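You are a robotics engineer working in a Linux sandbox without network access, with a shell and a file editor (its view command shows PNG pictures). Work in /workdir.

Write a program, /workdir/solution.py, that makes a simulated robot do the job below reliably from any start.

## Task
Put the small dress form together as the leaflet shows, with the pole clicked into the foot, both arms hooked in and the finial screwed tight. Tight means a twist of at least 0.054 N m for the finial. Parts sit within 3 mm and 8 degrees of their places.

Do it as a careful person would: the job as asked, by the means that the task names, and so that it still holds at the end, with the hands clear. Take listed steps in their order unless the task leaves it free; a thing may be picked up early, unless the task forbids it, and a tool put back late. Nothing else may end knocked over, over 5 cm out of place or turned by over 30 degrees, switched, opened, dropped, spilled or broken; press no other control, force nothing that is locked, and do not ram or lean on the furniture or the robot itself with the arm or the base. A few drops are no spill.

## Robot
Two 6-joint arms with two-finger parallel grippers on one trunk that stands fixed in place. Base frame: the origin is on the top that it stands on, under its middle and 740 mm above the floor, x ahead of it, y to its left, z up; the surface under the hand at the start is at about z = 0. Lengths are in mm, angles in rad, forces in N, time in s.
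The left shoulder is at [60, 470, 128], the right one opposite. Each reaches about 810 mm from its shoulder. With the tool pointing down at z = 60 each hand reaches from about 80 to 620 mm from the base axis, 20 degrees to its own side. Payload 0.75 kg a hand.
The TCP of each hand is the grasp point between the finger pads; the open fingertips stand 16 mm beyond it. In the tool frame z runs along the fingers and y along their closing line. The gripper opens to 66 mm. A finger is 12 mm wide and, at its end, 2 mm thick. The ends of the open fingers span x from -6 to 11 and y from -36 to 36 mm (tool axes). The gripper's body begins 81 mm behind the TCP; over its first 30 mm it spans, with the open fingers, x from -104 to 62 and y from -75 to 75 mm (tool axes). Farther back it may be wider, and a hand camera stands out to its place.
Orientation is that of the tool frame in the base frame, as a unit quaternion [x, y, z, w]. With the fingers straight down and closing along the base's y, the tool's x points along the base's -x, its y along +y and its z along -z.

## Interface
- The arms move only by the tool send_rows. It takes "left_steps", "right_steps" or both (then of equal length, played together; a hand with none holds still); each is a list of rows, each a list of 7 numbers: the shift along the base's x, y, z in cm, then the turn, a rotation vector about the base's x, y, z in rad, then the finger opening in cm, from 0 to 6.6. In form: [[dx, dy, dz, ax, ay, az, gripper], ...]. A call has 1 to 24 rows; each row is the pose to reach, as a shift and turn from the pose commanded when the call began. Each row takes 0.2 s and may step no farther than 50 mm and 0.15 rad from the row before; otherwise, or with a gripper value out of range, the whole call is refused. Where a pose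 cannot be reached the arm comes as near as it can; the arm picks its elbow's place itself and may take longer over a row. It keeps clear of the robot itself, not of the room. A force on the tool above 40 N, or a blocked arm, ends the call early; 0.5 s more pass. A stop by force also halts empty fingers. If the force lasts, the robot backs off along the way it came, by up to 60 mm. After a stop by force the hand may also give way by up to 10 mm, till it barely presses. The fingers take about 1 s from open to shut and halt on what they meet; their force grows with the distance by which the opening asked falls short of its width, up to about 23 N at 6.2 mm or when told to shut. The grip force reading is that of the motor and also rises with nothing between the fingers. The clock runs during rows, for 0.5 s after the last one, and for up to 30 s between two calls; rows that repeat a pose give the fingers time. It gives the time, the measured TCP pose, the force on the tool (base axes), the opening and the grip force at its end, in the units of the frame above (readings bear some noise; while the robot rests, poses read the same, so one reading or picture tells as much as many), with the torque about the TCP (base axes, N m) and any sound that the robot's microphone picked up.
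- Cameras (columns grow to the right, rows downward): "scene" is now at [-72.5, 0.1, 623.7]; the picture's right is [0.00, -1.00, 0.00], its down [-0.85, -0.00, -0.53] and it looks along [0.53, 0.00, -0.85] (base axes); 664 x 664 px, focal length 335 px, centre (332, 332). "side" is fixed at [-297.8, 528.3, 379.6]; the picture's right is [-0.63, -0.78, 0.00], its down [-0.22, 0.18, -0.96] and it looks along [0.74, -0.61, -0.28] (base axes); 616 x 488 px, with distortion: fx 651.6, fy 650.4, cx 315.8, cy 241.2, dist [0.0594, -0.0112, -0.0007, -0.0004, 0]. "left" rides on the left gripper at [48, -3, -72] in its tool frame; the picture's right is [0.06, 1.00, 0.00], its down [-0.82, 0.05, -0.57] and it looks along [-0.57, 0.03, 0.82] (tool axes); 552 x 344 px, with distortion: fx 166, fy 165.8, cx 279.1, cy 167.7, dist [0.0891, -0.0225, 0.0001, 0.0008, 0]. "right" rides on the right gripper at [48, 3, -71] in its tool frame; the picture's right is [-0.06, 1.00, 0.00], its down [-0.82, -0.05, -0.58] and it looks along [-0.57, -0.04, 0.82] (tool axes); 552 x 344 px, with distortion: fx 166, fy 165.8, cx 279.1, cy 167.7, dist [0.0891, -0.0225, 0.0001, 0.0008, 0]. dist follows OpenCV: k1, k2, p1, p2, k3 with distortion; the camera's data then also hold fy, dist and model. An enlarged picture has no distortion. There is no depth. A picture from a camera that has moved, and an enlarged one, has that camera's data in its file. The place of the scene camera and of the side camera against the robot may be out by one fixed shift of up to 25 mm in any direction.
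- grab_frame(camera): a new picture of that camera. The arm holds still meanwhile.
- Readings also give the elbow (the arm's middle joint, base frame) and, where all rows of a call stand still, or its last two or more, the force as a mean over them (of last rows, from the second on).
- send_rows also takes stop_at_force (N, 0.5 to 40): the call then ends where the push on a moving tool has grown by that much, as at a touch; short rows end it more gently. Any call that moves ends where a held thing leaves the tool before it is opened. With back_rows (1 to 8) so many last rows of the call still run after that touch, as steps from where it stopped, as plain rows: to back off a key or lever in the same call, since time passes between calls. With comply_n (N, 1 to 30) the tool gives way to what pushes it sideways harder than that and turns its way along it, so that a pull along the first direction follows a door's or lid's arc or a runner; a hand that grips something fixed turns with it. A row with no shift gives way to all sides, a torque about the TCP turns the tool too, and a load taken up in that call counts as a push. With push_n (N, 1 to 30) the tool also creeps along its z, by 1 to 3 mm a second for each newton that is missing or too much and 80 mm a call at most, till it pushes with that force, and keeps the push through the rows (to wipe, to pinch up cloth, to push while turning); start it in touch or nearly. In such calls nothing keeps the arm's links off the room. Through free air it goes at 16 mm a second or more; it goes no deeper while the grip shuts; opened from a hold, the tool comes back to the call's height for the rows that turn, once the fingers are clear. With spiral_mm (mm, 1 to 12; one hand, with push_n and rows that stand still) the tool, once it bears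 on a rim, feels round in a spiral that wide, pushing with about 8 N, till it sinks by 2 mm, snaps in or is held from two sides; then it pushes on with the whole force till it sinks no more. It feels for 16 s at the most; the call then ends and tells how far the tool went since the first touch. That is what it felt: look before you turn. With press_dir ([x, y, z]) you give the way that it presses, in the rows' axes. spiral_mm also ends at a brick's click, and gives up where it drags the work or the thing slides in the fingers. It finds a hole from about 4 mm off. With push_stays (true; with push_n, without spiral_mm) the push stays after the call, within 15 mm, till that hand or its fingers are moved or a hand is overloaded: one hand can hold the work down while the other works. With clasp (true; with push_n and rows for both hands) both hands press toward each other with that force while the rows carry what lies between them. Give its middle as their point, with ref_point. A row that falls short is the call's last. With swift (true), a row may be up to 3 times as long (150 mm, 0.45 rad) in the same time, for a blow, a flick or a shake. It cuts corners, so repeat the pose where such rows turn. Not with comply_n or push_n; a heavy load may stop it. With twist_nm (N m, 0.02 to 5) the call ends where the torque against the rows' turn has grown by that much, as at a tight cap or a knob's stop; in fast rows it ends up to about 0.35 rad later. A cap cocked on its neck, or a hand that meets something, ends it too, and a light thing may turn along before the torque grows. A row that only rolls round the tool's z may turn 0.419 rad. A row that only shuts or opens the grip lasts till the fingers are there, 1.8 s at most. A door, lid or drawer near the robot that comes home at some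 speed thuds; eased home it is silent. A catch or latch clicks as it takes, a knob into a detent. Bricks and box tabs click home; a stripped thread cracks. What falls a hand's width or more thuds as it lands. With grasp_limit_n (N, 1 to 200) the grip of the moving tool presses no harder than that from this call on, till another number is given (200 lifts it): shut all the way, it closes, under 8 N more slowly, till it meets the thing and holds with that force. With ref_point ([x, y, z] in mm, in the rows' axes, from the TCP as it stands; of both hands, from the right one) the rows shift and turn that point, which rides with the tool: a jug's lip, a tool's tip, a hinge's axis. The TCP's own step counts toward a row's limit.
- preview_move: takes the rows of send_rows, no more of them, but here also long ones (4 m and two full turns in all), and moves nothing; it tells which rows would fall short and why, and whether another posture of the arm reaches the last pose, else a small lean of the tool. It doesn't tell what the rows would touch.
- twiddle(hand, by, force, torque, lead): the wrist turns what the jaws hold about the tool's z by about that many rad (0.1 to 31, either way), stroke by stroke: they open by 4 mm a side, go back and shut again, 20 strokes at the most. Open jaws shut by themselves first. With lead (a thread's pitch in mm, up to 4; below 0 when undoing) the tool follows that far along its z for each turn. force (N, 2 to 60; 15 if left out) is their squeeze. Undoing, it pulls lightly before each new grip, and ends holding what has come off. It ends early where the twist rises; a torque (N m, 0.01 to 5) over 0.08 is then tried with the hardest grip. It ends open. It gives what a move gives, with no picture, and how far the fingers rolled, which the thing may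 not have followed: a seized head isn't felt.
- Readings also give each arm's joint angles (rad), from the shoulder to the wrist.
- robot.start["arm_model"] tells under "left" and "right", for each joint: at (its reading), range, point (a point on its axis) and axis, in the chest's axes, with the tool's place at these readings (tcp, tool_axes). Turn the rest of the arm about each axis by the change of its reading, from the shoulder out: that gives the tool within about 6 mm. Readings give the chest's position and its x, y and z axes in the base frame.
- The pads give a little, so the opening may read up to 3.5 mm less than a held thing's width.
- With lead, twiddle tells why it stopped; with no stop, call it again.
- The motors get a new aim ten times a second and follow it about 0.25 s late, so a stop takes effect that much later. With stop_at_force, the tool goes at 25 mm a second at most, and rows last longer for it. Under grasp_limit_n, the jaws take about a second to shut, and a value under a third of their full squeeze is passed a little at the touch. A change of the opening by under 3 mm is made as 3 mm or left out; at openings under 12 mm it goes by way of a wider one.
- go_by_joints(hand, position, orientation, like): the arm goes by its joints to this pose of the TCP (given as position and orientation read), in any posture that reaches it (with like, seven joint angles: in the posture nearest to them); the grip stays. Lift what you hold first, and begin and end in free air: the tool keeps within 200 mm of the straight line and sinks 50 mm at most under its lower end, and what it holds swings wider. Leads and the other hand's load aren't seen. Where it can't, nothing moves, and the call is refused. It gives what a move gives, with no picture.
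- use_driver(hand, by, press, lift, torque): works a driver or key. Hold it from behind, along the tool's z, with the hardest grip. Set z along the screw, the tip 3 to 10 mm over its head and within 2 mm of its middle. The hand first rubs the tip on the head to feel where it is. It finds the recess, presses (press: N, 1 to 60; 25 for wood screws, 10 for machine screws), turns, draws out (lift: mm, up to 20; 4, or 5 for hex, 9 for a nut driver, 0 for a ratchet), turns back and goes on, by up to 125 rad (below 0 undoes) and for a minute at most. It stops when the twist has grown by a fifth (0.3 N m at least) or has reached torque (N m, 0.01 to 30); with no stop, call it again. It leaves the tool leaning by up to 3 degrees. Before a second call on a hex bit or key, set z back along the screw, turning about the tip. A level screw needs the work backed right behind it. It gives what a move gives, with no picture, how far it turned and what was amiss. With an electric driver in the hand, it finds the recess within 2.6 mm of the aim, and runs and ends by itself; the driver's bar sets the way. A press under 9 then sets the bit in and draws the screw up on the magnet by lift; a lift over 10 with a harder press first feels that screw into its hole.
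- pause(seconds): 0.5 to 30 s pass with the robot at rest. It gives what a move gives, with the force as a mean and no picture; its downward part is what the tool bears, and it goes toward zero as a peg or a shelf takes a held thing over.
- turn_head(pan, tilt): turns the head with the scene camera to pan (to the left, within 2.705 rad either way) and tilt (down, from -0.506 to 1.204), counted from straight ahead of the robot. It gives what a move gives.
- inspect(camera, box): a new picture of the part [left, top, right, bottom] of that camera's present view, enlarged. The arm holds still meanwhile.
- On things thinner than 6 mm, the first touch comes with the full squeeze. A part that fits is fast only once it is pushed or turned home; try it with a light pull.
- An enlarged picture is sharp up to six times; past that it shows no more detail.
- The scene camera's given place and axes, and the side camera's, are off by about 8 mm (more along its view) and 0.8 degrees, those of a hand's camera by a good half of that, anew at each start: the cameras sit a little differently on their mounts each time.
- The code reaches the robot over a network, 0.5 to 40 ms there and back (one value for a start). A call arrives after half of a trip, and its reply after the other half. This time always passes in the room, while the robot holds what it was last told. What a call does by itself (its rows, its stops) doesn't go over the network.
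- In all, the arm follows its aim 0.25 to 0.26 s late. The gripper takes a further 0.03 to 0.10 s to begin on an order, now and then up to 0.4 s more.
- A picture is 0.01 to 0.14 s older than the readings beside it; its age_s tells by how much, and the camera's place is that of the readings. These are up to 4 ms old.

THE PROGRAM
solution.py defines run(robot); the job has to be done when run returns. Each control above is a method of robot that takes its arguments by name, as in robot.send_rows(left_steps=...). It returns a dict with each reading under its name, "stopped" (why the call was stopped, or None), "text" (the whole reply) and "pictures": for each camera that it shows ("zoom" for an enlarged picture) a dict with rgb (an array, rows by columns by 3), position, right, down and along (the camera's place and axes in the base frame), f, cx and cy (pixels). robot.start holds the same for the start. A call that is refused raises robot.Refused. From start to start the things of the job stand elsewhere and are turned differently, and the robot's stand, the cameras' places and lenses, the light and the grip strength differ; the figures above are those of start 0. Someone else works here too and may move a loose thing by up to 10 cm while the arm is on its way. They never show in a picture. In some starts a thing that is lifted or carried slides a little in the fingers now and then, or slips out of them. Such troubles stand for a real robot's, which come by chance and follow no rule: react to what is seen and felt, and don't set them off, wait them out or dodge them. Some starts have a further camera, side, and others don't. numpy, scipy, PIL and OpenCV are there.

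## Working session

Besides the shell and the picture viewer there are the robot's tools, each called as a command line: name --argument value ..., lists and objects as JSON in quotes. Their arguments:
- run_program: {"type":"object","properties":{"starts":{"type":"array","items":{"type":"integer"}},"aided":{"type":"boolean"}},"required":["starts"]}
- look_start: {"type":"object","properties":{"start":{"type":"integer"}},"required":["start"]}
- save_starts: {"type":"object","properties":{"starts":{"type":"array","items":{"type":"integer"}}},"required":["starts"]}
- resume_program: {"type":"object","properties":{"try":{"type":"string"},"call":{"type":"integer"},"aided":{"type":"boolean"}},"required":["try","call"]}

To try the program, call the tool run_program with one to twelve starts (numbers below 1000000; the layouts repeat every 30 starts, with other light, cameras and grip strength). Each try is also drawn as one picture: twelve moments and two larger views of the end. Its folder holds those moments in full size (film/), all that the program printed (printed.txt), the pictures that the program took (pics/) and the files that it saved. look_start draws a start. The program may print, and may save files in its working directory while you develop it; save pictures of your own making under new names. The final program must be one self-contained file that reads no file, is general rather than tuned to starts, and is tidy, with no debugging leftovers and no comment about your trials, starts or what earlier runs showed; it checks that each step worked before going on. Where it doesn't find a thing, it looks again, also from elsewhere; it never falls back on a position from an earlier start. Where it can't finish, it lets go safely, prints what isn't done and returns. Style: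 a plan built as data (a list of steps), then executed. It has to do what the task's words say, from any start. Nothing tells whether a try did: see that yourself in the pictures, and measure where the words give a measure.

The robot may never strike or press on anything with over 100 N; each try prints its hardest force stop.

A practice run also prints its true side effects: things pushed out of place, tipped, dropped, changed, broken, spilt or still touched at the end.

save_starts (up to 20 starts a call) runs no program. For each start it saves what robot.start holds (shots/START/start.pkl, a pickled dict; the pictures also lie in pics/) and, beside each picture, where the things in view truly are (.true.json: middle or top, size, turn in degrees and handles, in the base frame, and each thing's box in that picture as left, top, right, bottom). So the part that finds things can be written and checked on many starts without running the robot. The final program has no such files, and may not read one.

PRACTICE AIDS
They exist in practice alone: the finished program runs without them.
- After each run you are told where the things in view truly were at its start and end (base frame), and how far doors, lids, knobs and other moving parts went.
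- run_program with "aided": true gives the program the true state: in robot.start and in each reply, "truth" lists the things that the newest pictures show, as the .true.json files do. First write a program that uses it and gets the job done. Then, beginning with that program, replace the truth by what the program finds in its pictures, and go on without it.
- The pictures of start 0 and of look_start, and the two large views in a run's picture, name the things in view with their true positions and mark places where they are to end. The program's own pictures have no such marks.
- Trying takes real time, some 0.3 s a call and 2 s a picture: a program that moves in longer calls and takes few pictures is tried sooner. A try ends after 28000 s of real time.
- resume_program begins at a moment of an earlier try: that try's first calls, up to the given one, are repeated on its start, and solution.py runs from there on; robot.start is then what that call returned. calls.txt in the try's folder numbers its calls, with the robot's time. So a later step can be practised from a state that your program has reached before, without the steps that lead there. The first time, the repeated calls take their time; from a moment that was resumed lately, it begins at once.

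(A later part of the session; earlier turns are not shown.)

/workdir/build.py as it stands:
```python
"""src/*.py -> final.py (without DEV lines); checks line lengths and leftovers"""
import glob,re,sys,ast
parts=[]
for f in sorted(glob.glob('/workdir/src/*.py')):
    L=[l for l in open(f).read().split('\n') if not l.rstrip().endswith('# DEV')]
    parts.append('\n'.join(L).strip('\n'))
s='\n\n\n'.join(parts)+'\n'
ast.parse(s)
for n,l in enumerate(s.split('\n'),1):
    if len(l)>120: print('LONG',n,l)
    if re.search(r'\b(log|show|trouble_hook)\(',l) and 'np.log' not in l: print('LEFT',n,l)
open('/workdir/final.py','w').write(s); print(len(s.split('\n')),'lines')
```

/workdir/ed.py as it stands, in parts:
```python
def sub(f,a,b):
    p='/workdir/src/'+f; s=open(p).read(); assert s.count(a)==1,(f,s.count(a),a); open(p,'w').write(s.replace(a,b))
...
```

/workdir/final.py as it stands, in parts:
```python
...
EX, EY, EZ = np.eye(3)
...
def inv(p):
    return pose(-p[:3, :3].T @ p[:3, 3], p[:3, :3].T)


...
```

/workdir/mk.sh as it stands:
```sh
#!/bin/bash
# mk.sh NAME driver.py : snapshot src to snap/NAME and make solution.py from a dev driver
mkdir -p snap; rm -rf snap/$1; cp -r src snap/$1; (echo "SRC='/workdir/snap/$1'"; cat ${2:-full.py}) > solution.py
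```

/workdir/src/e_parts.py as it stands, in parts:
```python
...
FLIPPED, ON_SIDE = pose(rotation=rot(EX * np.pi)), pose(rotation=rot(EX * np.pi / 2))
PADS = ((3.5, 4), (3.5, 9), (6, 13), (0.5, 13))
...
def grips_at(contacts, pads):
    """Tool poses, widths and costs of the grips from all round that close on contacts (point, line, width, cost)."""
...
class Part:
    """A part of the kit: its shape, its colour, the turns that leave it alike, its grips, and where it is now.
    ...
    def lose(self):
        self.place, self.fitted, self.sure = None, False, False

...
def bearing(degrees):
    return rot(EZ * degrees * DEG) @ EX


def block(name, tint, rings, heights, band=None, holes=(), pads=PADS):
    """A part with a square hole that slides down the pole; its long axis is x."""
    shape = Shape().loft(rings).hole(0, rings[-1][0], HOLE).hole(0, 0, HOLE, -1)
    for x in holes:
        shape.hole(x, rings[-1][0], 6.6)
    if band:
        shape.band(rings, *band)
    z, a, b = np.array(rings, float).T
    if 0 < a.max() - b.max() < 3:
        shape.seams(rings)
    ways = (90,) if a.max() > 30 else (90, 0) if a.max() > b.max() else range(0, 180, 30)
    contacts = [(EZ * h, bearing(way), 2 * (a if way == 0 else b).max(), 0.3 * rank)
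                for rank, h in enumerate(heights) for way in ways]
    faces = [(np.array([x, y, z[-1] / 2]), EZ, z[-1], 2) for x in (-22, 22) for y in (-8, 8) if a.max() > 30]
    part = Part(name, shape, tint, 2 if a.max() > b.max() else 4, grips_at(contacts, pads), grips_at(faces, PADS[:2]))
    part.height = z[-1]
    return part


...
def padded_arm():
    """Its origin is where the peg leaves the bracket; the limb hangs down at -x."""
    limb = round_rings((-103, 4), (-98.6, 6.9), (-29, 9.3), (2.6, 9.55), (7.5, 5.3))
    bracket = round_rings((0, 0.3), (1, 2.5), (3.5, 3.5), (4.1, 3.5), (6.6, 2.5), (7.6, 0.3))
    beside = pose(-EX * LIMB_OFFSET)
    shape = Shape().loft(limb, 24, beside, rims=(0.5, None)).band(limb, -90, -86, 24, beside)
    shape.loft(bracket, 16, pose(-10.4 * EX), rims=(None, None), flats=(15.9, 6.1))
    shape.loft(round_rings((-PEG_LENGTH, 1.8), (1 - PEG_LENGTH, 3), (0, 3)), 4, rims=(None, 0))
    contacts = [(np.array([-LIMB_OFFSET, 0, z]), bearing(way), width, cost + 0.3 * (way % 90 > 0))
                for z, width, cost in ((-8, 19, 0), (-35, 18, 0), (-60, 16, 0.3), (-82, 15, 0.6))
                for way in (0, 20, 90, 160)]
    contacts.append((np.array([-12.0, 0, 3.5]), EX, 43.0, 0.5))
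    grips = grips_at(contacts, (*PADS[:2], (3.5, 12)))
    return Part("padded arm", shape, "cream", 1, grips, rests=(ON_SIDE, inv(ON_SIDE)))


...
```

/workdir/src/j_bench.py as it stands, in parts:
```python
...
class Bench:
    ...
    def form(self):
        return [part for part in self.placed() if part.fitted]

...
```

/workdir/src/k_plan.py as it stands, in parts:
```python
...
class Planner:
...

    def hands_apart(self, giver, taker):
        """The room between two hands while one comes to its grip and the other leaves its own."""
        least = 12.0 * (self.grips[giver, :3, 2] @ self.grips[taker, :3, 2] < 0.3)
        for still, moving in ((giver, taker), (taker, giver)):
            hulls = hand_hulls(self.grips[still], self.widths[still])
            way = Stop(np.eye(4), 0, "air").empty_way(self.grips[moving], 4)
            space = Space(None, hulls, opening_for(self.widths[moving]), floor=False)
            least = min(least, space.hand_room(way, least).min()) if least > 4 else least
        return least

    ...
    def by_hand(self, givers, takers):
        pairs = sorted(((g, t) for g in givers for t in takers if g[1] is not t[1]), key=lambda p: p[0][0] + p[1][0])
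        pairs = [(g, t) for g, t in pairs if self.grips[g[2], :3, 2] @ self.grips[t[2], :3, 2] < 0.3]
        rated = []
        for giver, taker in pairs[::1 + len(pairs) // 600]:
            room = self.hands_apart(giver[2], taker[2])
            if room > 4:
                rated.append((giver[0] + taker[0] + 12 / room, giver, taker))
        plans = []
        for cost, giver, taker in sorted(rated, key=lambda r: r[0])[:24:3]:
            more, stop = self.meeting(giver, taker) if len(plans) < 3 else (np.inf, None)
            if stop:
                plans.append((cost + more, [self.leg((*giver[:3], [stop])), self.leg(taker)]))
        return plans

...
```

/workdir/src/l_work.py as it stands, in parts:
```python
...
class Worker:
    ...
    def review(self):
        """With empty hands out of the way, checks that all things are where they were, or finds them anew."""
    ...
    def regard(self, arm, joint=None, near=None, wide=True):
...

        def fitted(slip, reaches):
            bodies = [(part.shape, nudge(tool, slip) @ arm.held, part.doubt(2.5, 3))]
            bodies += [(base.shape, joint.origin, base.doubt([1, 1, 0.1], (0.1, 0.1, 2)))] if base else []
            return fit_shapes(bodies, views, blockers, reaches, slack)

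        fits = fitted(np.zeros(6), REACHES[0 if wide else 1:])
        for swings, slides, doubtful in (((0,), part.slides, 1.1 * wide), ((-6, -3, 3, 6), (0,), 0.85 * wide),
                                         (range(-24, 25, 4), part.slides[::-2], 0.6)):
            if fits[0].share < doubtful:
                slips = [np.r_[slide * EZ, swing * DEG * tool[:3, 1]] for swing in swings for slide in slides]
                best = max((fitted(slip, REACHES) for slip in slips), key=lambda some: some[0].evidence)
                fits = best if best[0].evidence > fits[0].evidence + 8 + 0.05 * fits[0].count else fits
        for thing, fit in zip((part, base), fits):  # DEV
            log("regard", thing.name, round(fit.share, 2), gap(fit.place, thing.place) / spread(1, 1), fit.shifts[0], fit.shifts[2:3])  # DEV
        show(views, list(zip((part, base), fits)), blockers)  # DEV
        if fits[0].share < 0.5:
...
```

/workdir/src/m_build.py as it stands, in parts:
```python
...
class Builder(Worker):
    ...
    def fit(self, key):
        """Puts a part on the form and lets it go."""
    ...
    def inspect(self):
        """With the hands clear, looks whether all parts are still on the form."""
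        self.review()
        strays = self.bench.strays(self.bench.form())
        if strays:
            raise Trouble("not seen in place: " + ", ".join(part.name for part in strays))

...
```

```bash
cd /workdir && export OMP_NUM_THREADS=1 OPENBLAS_NUM_THREADS=1 && cat > e1.py <<'E'
from ed import *
f='src/e_parts.py'
sub(f,'''    faces = [(np.array([x, y, z[-1] / 2]), EZ, z[-1], 2) for x in (-22, 22) for y in (-8, 8) if a.max() > 30]
    part = Part(name, shape, tint, 2 if a.max() > b.max() else 4, grips_at(contacts, pads), grips_at(faces, PADS[:2]))
''','''    spare = [(np.array([x, y, z[-1] / 2]), EZ, z[-1], 2) for x in (-22, 22) for y in (-8, 8) if a.max() > 30]
    spare += [(EZ * heights[0], bearing(way), a.max() + b.max(), 2) for way in (30, 60, 120, 150) if len(ways) == 2]
    part = Part(name, shape, tint, 2 if a.max() > b.max() else 4, grips_at(contacts, pads), grips_at(spare, PADS[:2]))
''')
sub(f,'''    grips = grips_at(contacts, (*PADS[:2], (3.5, 12)))
    return Part("padded arm", shape, "cream", 1, grips, rests=(ON_SIDE, inv(ON_SIDE)))
''','''    spare = [(point, bearing(way), width, 2) for point, _, width, _ in contacts[4:12:4] for way in (45, 65, 115, 135)]
    grips = (grips_at(some, (*PADS[:2], (3.5, 12))) for some in (contacts, spare))
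    return Part("padded arm", shape, "cream", 1, *grips, (ON_SIDE, inv(ON_SIDE)))
''')
f='src/k_plan.py'
sub(f,'''        pairs = [(g, t) for g, t in pairs if self.grips[g[2], :3, 2] @ self.grips[t[2], :3, 2] < 0.3]
''','''        pairs = [(g, t) for g, t in pairs if self.facing(g[2], t[2])]
''')
sub(f,'''    def hands_apart(self, giver, taker):
        """The room between two hands while one comes to its grip and the other leaves its own."""
        least = 12.0 * (self.grips[giver, :3, 2] @ self.grips[taker, :3, 2] < 0.3)
''','''    def facing(self, giver, taker):
        return self.grips[giver, :3, 2] @ self.grips[taker, :3, 2] < 0.3

    def hands_apart(self, giver, taker):
        """The room between two hands while one comes to its grip and the other leaves its own."""
        least = 12.0 * self.facing(giver, taker)
''')
f='src/l_work.py'
sub(f,"(range(-24, 25, 4), part.slides[::-2], 0.6)):","(range(-24, 25, 4), part.slides[::-2], 0.6),\n                                         (range(-64, 65, 4), part.slides[::-3], 0.5)):")
f='src/m_build.py'
sub(f,'''        """With the hands clear, looks whether all parts are still on the form."""
        self.review()
        strays = self.bench.strays(self.bench.form())
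        if strays:
''','''        """With the hands clear, looks whether all parts are still on the form; a padded arm can be put back."""
        self.review()
        for part in self.bench.strays([part for part in self.bench.form() if part.name == "padded arm"]):
            part.lose()
        for key, part in self.parts.items():
            if not part.fitted:
                self.fit(key)
                self.review()
        strays = self.bench.strays(self.bench.form())
        if strays:
''')
E
python3 e1.py && python3 t_dplan.py 64/d7 70/d8 && python3 build.py
```

```text
Traceback (most recent call last):
  File "/workdir/e1.py", line 3, in <module>
    sub(f,'''    faces = [(np.array([x, y, z[-1] / 2]), EZ, z[-1], 2) for x in (-22, 22) for y in (-8, 8) if a.max() > 30]
    ~~~^^^^^^^^^^^^^^^^^^^^^^^^^^^^^^^^^^^^^^^^^^^^^^^^^^^^^^^^^^^^^^^^^^^^^^^^^^^^^^^^^^^^^^^^^^^^^^^^^^^^^^^^^^^^^^^^^^^
  File "/workdir/ed.py", line 2, in sub
    p='/workdir/src/'+f; s=open(p).read(); assert s.count(a)==1,(f,s.count(a),a); open(p,'w').write(s.replace(a,b))
                           ~~~~^^^
FileNotFoundError: [Errno 2] No such file or directory: '/workdir/src/src/e_parts.py'
```

```bash
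cd /workdir && export OMP_NUM_THREADS=1 OPENBLAS_NUM_THREADS=1 && sed -i "s#f='src/#f='#" e1.py && python3 e1.py && python3 t_dplan.py 64/d7 70/d8 && python3 build.py
```

```text
64/d7 second arm 88 [-3.0, 112.0, 26.0] 6:l-air16>r-goal19 2s 
70/d8 neck 99 [-133.0, 189.0, 23.0] 8:l-goal32 4s 
2554 lines
```

```bash
cd /workdir
./mk.sh 034 && head -8 solution.py
```

```text
SRC='/workdir/snap/034'
exec(open('/workdir/lib.py').read()); exec(open('/workdir/devc.py').read()); DUMP.append(1)
import traceback
quiet()
FROM=None; UPTO=99
def brief(robot,foot):
    return [(t['name'][:8],(np.array(t['centre'])-foot).astype(int).tolist(),t['tilt'],int(t['yaw'])) for t in robot.truth.values()]
def trouble_hook(w,step):
```

run_program --starts '[8,10,13,20,102,111,119,114,96,107]' --aided true

```text
start 8: the program ran to its end; ended at 846 s after 608 calls; force stops 0; side effects: none; picture: runs/034_start8/film.png
truly, at the start (base frame, mm): wooden stem middle [175.0, -114.0, 24.0], turned -46.0 degrees; hip block middle [139.0, 161.0, 28.0], turned 36.0 degrees; waist block middle [314.0, -296.0, 23.0], turned 64.0 degrees; chest block middle [147.0, -251.0, 26.0], turned -16.0 degrees; shoulder block middle [273.0, 214.0, 23.0], turned 99.0 degrees; neck block middle [-14.0, 100.0, 11.0], turned -74.0 degrees; neck plate middle [282.0, 313.0, 14.0], turned -27.0 degrees; padded arm middle [130.0, 8.0, 17.0], turned 0.0 degrees; padded arm middle [316.0, 12.0, 17.0], turned -180.0 degrees; square pole middle [335.0, 145.0, 123.0], turned -90.0 degrees; finial middle [354.0, -160.0, 22.0], turned -25.0 degrees; leaflet middle [484.0, 10.0, 142.0], turned -90.0 degrees; brown project board middle [320.0, 10.0, 19.0], turned -90.0 degrees; dress form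 foot middle [230.0, 10.0, 32.0], turned -90.0 degrees
truly, at the end (base frame, mm): wooden stem middle [230.0, 10.0, 69.0], turned -89.0 degrees; hip block middle [230.0, 10.0, 103.0], turned 91.0 degrees; waist block middle [230.0, 10.0, 136.0], turned 91.0 degrees; chest block middle [230.0, 10.0, 166.0], turned 92.0 degrees; shoulder block middle [230.0, 10.0, 197.0], turned 93.0 degrees; neck block middle [-14.0, 100.0, 11.0], turned -74.0 degrees; neck plate middle [282.0, 313.0, 14.0], turned -27.0 degrees; padded arm middle [130.0, 8.0, 17.0], turned 0.0 degrees; padded arm middle [233.0, -30.0, 166.0], turned -87.0 degrees; square pole middle [230.0, 10.0, 138.0], turned -180.0 degrees; finial middle [354.0, -160.0, 22.0], turned -25.0 degrees
s = any_lies(part, view, spot, [other for other in self.placed() if other is not part])
  File "/workdir/snap/034/i_find.py", line 135, in any_lies
    coarse = view.coarse(spot, grain * min(1, size / 80))
  File "/workdir/snap/034/b_view.py", line 21, in coarse
    rgb, (cx, cy) = cv2.resize(self.rgb, size, interpolation=cv2.INTER_AREA), (self.centre + 0.5) * size / self.size
                    ~~~~~~~~~~^^^^^^^^^^^^^^^^^^^^^^^^^^^^^^^^^^^^^^^^^^^^^^
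cv2.error: OpenCV(4.12.0) /io/opencv/modules/imgproc/src/resize.cpp:4211: error: (-215:Assertion failed) inv_scale_x > 0 in function 'resize'

start 10: the program ran to its end; ended at 1759 s after 1203 calls; force stops 0; side effects: none; picture: runs/034_start10/film.png
truly, at the start (base frame, mm): wooden stem middle [122.0, -82.0, 24.0], turned 26.0 degrees; hip block middle [183.0, 166.0, 28.0], turned 103.0 degrees; waist block middle [319.0, -277.0, 23.0], turned 3.0 degrees; chest block middle [146.0, -273.0, 26.0], turned -129.0 degrees; shoulder block middle [279.0, 149.0, 23.0], turned 100.0 degrees; neck block middle [7.0, 121.0, 11.0], turned 60.0 degrees; neck plate middle [223.0, 319.0, 14.0], turned -176.0 degrees; padded arm middle [130.0, 8.0, 17.0], turned 0.0 degrees; padded arm middle [316.0, 12.0, 17.0], turned -180.0 degrees; square pole middle [335.0, 145.0, 123.0], turned -90.0 degrees; finial middle [258.0, -91.0, 22.0], turned -4.0 degrees; leaflet middle [484.0, 10.0, 142.0], turned -90.0 degrees; dress form foot middle [230.0, 10.0, 32.0], turned -90.0 degrees; brown project board middle [320.0, 10.0, 19.0], turned -90.0 degrees
truly, at the end (base frame, mm): wooden stem middle [231.0, 9.0, 69.0], turned 0.0 degrees; hip block middle [231.0, 9.0, 103.0], turned -90.0 degrees; waist block middle [231.0, 9.0, 136.0], turned 90.0 degrees; chest block middle [231.0, 9.0, 166.0], turned 90.0 degrees; shoulder block middle [231.0, 9.0, 197.0], turned 91.0 degrees; neck block middle [231.0, 9.0, 221.0], turned 90.0 degrees; neck plate middle [231.0, 9.0, 237.0], turned -1.0 degrees; padded arm middle [230.0, 50.0, 163.0], turned 91.0 degrees; padded arm middle [231.0, -32.0, 163.0], turned -89.0 degrees; square pole middle [231.0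, 9.0, 138.0], turned -180.0 degrees; finial middle [231.0, 9.0, 255.0], turned -30.0 degrees
DONE

start 13: the program ran to its end; ended at 1620 s after 1032 calls; force stops 0; side effects: none; picture: runs/034_start13/film.png
truly, at the start (base frame, mm): wooden stem middle [138.0, -91.0, 24.0], turned -100.0 degrees; hip block middle [143.0, 178.0, 28.0], turned -130.0 degrees; waist block middle [330.0, -107.0, 23.0], turned 15.0 degrees; chest block middle [208.0, -121.0, 26.0], turned -90.0 degrees; shoulder block middle [301.0, 226.0, 23.0], turned -174.0 degrees; neck block middle [-24.0, 219.0, 11.0], turned -95.0 degrees; neck plate middle [174.0, 329.0, 14.0], turned -28.0 degrees; padded arm middle [130.0, 8.0, 17.0], turned 0.0 degrees; padded arm middle [316.0, 12.0, 17.0], turned -180.0 degrees; square pole middle [335.0, 145.0, 123.0], turned -90.0 degrees; finial middle [327.0, -241.0, 22.0], turned -57.0 degrees; leaflet middle [484.0, 10.0, 142.0], turned -90.0 degrees; brown project board middle [320.0, 10.0, 19.0], turned -90.0 degrees; dress form foot middle [230.0, 10.0, 32.0], turned -90.0 degrees
truly, at the end (base frame, mm): wooden stem middle [231.0, 10.0, 69.0], turned -90.0 degrees; hip block middle [230.0, 10.0, 103.0], turned -89.0 degrees; waist block middle [231.0, 10.0, 136.0], turned 90.0 degrees; chest block middle [231.0, 10.0, 166.0], turned -90.0 degrees; shoulder block middle [230.0, 10.0, 197.0], turned 90.0 degrees; neck block middle [230.0, 10.0, 221.0], turned -90.0 degrees; neck plate middle [231.0, 10.0, 237.0], turned -180.0 degrees; padded arm middle [230.0, 51.0, 163.0], turned 90.0 degrees; padded arm middle [230.0, -31.0, 163.0], turned -90.0 degrees; square pole middle [230.0, 10.0, 138.0], turned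 180.0 degrees; finial middle [230.0, 10.0, 255.0], turned 62.0 degrees
DONE

start 20: the program ran to its end; ended at 1738 s after 1184 calls; force stops 0; side effects: none; picture: runs/034_start20/film.png
truly, at the start (base frame, mm): wooden stem middle [265.0, -150.0, 24.0], turned 51.0 degrees; hip block middle [245.0, 125.0, 28.0], turned -5.0 degrees; waist block middle [368.0, -156.0, 23.0], turned 2.0 degrees; chest block middle [425.0, -304.0, 26.0], turned -48.0 degrees; shoulder block middle [312.0, 256.0, 23.0], turned 102.0 degrees; neck block middle [165.0, 121.0, 20.0], turned 72.0 degrees; neck plate middle [353.0, 92.0, 14.0], turned -30.0 degrees; padded arm middle [230.0, -42.0, 17.0], turned 0.0 degrees; padded arm middle [416.0, -38.0, 17.0], turned -180.0 degrees; square pole middle [435.0, 95.0, 123.0], turned -90.0 degrees; finial middle [270.0, -265.0, 22.0], turned 64.0 degrees; dress form foot middle [330.0, -40.0, 32.0], turned -90.0 degrees; brown project board middle [420.0, -40.0, 19.0], turned -90.0 degrees; leaflet middle [584.0, -40.0, 142.0], turned -90.0 degrees
truly, at the end (base frame, mm): wooden stem middle [330.0, -40.0, 69.0], turned 179.0 degrees; hip block middle [330.0, -41.0, 103.0], turned -90.0 degrees; waist block middle [330.0, -41.0, 136.0], turned 89.0 degrees; chest block middle [330.0, -41.0, 166.0], turned -91.0 degrees; shoulder block middle [330.0, -41.0, 197.0], turned -91.0 degrees; neck block middle [330.0, -40.0, 221.0], turned 89.0 degrees; neck plate middle [330.0, -40.0, 237.0], turned 0.0 degrees; padded arm middle [329.0, -82.0, 163.0], turned -91.0 degrees; padded arm middle [330.0, 1.0, 163.0], turned 89.0 degrees; square pole middle [330.0, -40.0, 138.0], turned 180.0 degrees;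 finial middle [330.0, -40.0, 255.0], turned 31.0 degrees
DONE

start 102: the program ran to its end; ended at 1628 s after 1066 calls; force stops 0; side effects: none; picture: runs/034_start102/film.png
truly, at the start (base frame, mm): wooden stem middle [212.0, -94.0, 24.0], turned -77.0 degrees; hip block middle [238.0, 329.0, 28.0], turned 136.0 degrees; waist block middle [437.0, -143.0, 23.0], turned 105.0 degrees; chest block middle [331.0, -176.0, 26.0], turned -63.0 degrees; shoulder block middle [373.0, 304.0, 23.0], turned -97.0 degrees; neck block middle [154.0, 203.0, 18.0], turned 39.0 degrees; neck plate middle [383.0, 129.0, 14.0], turned -125.0 degrees; padded arm middle [230.0, 8.0, 17.0], turned 0.0 degrees; padded arm middle [416.0, 12.0, 17.0], turned -180.0 degrees; square pole middle [435.0, 145.0, 123.0], turned -90.0 degrees; finial middle [237.0, -205.0, 22.0], turned 88.0 degrees; dress form foot middle [330.0, 10.0, 32.0], turned -90.0 degrees; brown project board middle [420.0, 10.0, 19.0], turned -90.0 degrees; leaflet middle [584.0, 10.0, 142.0], turned -90.0 degrees
truly, at the end (base frame, mm): wooden stem middle [330.0, 10.0, 69.0], turned 0.0 degrees; hip block middle [330.0, 9.0, 103.0], turned -89.0 degrees; waist block middle [330.0, 9.0, 136.0], turned -89.0 degrees; chest block middle [330.0, 10.0, 166.0], turned -90.0 degrees; shoulder block middle [330.0, 10.0, 197.0], turned 91.0 degrees; neck block middle [330.0, 9.0, 221.0], turned 90.0 degrees; neck plate middle [331.0, 9.0, 237.0], turned -180.0 degrees; padded arm middle [330.0, 51.0, 163.0], turned 91.0 degrees; padded arm middle [331.0, -32.0, 163.0], turned -89.0 degrees; square pole middle [330.0, 10.0, 138.0], turned -180.0 degrees; finial middle [330.0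, 10.0, 255.0], turned 68.0 degrees
DONE

start 111: the program ran to its end; ended at 1666 s after 1074 calls; force stops 0; side effects: none; picture: runs/034_start111/film.png
truly, at the start (base frame, mm): wooden stem middle [212.0, -110.0, 24.0], turned -176.0 degrees; hip block middle [101.0, 266.0, 27.0], turned 150.0 degrees; waist block middle [369.0, -295.0, 23.0], turned 27.0 degrees; chest block middle [188.0, -193.0, 26.0], turned -36.0 degrees; shoulder block middle [327.0, 230.0, 23.0], turned -101.0 degrees; neck block middle [120.0, 183.0, 20.0], turned 6.0 degrees; neck plate middle [355.0, -174.0, 14.0], turned 127.0 degrees; padded arm middle [180.0, 8.0, 17.0], turned 0.0 degrees; padded arm middle [366.0, 12.0, 17.0], turned -180.0 degrees; square pole middle [385.0, 145.0, 123.0], turned -90.0 degrees; finial middle [343.0, 141.0, 22.0], turned 175.0 degrees; dress form foot middle [280.0, 10.0, 32.0], turned -90.0 degrees; leaflet middle [534.0, 10.0, 142.0], turned -90.0 degrees; brown project board middle [370.0, 10.0, 19.0], turned -90.0 degrees
truly, at the end (base frame, mm): wooden stem middle [280.0, 9.0, 69.0], turned -90.0 degrees; hip block middle [280.0, 9.0, 103.0], turned -90.0 degrees; waist block middle [280.0, 10.0, 136.0], turned 90.0 degrees; chest block middle [280.0, 9.0, 166.0], turned -90.0 degrees; shoulder block middle [280.0, 9.0, 197.0], turned -92.0 degrees; neck block middle [280.0, 10.0, 221.0], turned 90.0 degrees; neck plate middle [280.0, 10.0, 236.0], turned -88.0 degrees; padded arm middle [279.0, -32.0, 163.0], turned -92.0 degrees; padded arm middle [282.0, 51.0, 163.0], turned 88.0 degrees; square pole middle [280.0, 10.0, 138.0], turned 180.0 degrees; finial middle [280.0, 10.0, 255.0], turned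 82.0 degrees
DONE

start 119: the program ran to its end; ended at 1984 s after 1588 calls; force stops 0; side effects: none; picture: runs/034_start119/film.png
truly, at the start (base frame, mm): wooden stem middle [140.0, -138.0, 24.0], turned 115.0 degrees; hip block middle [112.0, 288.0, 28.0], turned -134.0 degrees; waist block middle [309.0, -294.0, 23.0], turned 163.0 degrees; chest block middle [159.0, -261.0, 26.0], turned -170.0 degrees; shoulder block middle [285.0, 313.0, 23.0], turned -165.0 degrees; neck block middle [54.0, 132.0, 18.0], turned -40.0 degrees; neck plate middle [285.0, -131.0, 14.0], turned -53.0 degrees; padded arm middle [130.0, 8.0, 17.0], turned 0.0 degrees; padded arm middle [316.0, 12.0, 17.0], turned -180.0 degrees; square pole middle [335.0, 145.0, 123.0], turned -90.0 degrees; finial middle [174.0, 146.0, 22.0], turned 180.0 degrees; leaflet middle [484.0, 10.0, 142.0], turned -90.0 degrees; brown project board middle [320.0, 10.0, 19.0], turned -90.0 degrees; dress form foot middle [230.0, 10.0, 32.0], turned -90.0 degrees
truly, at the end (base frame, mm): wooden stem middle [231.0, 10.0, 69.0], turned 91.0 degrees; hip block middle [231.0, 10.0, 103.0], turned 92.0 degrees; waist block middle [230.0, 10.0, 136.0], turned -89.0 degrees; chest block middle [230.0, 10.0, 166.0], turned -89.0 degrees; shoulder block middle [230.0, 10.0, 197.0], turned 93.0 degrees; neck block middle [54.0, 133.0, 18.0], turned -39.0 degrees; neck plate middle [285.0, -130.0, 14.0], turned -53.0 degrees; padded arm middle [125.0, -109.0, 17.0], turned -90.0 degrees; padded arm middle [228.0, 51.0, 162.0], turned 93.0 degrees; square pole middle [230.0, 10.0, 138.0], turned 180.0 degrees; finial middle [174.0, 147.0, 22.0], turned 180.0 degrees
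GAVE UP hook in the second arm

start 114: the program ran to its end; ended at 1271 s after 931 calls; force stops 0; side effects: none; picture: runs/034_start114/film.png
truly, at the start (base frame, mm): wooden stem middle [120.0, -115.0, 24.0], turned -90.0 degrees; hip block middle [150.0, 155.0, 28.0], turned 71.0 degrees; waist block middle [401.0, -275.0, 23.0], turned -152.0 degrees; chest block middle [167.0, -222.0, 26.0], turned 177.0 degrees; shoulder block middle [276.0, 316.0, 23.0], turned 22.0 degrees; neck block middle [-45.0, -97.0, 11.0], turned -141.0 degrees; neck plate middle [207.0, -87.0, 14.0], turned -114.0 degrees; padded arm middle [130.0, 8.0, 17.0], turned 0.0 degrees; padded arm middle [316.0, 12.0, 17.0], turned -180.0 degrees; square pole middle [335.0, 145.0, 123.0], turned -90.0 degrees; finial middle [353.0, -106.0, 22.0], turned -32.0 degrees; leaflet middle [484.0, 10.0, 142.0], turned -90.0 degrees; brown project board middle [320.0, 10.0, 19.0], turned -90.0 degrees; dress form foot middle [230.0, 10.0, 32.0], turned -90.0 degrees
truly, at the end (base frame, mm): wooden stem middle [231.0, 11.0, 69.0], turned 0.0 degrees; hip block middle [231.0, 11.0, 103.0], turned 90.0 degrees; waist block middle [231.0, 11.0, 136.0], turned -90.0 degrees; chest block middle [230.0, 11.0, 166.0], turned -90.0 degrees; shoulder block middle [230.0, 11.0, 197.0], turned -90.0 degrees; neck block middle [-45.0, -97.0, 11.0], turned -141.0 degrees; neck plate middle [207.0, -86.0, 14.0], turned -114.0 degrees; padded arm middle [230.0, 52.0, 163.0], turned 90.0 degrees; padded arm middle [230.0, -31.0, 163.0], turned -90.0 degrees; square pole middle [230.0, 11.0, 138.0], turned -180.0 degrees; finial middle [353.0, -105.0, 22.0], turned -32.0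 degrees
GAVE UP slide on the neck block

start 96: the program ran to its end; ended at 1781 s after 1180 calls; force stops 0; side effects: none; picture: runs/034_start96/film.png
truly, at the start (base frame, mm): wooden stem middle [270.0, -165.0, 24.0], turned -90.0 degrees; hip block middle [364.0, 108.0, 28.0], turned 132.0 degrees; waist block middle [410.0, -220.0, 23.0], turned 113.0 degrees; chest block middle [292.0, -250.0, 26.0], turned 175.0 degrees; shoulder block middle [471.0, 229.0, 23.0], turned -19.0 degrees; neck block middle [103.0, -2.0, 11.0], turned 5.0 degrees; neck plate middle [498.0, 56.0, 14.0], turned 171.0 degrees; padded arm middle [280.0, -42.0, 17.0], turned 0.0 degrees; padded arm middle [466.0, -38.0, 17.0], turned -180.0 degrees; square pole middle [485.0, 95.0, 123.0], turned -90.0 degrees; finial middle [482.0, -140.0, 22.0], turned -99.0 degrees; dress form foot middle [380.0, -40.0, 32.0], turned -90.0 degrees; brown project board middle [470.0, -40.0, 19.0], turned -90.0 degrees; leaflet middle [634.0, -40.0, 142.0], turned -90.0 degrees
truly, at the end (base frame, mm): wooden stem middle [381.0, -40.0, 69.0], turned -1.0 degrees; hip block middle [381.0, -40.0, 103.0], turned -91.0 degrees; waist block middle [381.0, -40.0, 136.0], turned 89.0 degrees; chest block middle [381.0, -40.0, 166.0], turned -90.0 degrees; shoulder block middle [380.0, -40.0, 197.0], turned -90.0 degrees; neck block middle [381.0, -40.0, 221.0], turned 90.0 degrees; neck plate middle [381.0, -40.0, 237.0], turned -91.0 degrees; padded arm middle [380.0, 1.0, 163.0], turned 90.0 degrees; padded arm middle [380.0, -81.0, 163.0], turned -90.0 degrees; square pole middle [381.0, -40.0, 138.0], turned 179.0 degrees; finial middle [381.0, -40.0, 255.0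], turned -68.0 degrees
DONE

start 107: the program ran to its end; ended at 1554 s after 1050 calls; force stops 0; side effects: none; picture: runs/034_start107/film.png
truly, at the start (base frame, mm): wooden stem middle [120.0, -115.0, 24.0], turned -90.0 degrees; hip block middle [145.0, 230.0, 28.0], turned -82.0 degrees; waist block middle [371.0, -286.0, 23.0], turned -129.0 degrees; chest block middle [240.0, -214.0, 26.0], turned -80.0 degrees; shoulder block middle [244.0, 303.0, 23.0], turned -58.0 degrees; neck block middle [65.0, 196.0, 20.0], turned -18.0 degrees; neck plate middle [305.0, 222.0, 14.0], turned 103.0 degrees; padded arm middle [130.0, 8.0, 17.0], turned 0.0 degrees; padded arm middle [316.0, 12.0, 17.0], turned -180.0 degrees; square pole middle [335.0, 145.0, 123.0], turned -90.0 degrees; finial middle [137.0, -223.0, 22.0], turned -105.0 degrees; dress form foot middle [230.0, 10.0, 32.0], turned -90.0 degrees; leaflet middle [484.0, 10.0, 142.0], turned -90.0 degrees; brown project board middle [320.0, 10.0, 19.0], turned -90.0 degrees
truly, at the end (base frame, mm): wooden stem middle [230.0, 10.0, 69.0], turned 0.0 degrees; hip block middle [231.0, 10.0, 103.0], turned -90.0 degrees; waist block middle [231.0, 10.0, 136.0], turned -89.0 degrees; chest block middle [231.0, 9.0, 166.0], turned -89.0 degrees; shoulder block middle [231.0, 9.0, 197.0], turned 91.0 degrees; neck block middle [231.0, 10.0, 221.0], turned -90.0 degrees; neck plate middle [230.0, 10.0, 237.0], turned 90.0 degrees; padded arm middle [229.0, 51.0, 163.0], turned 91.0 degrees; padded arm middle [232.0, -32.0, 163.0], turned -89.0 degrees; square pole middle [230.0, 10.0, 138.0], turned 180.0 degrees; finial middle [230.0, 10.0, 255.0], turned -161.0 degrees
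DONE
```

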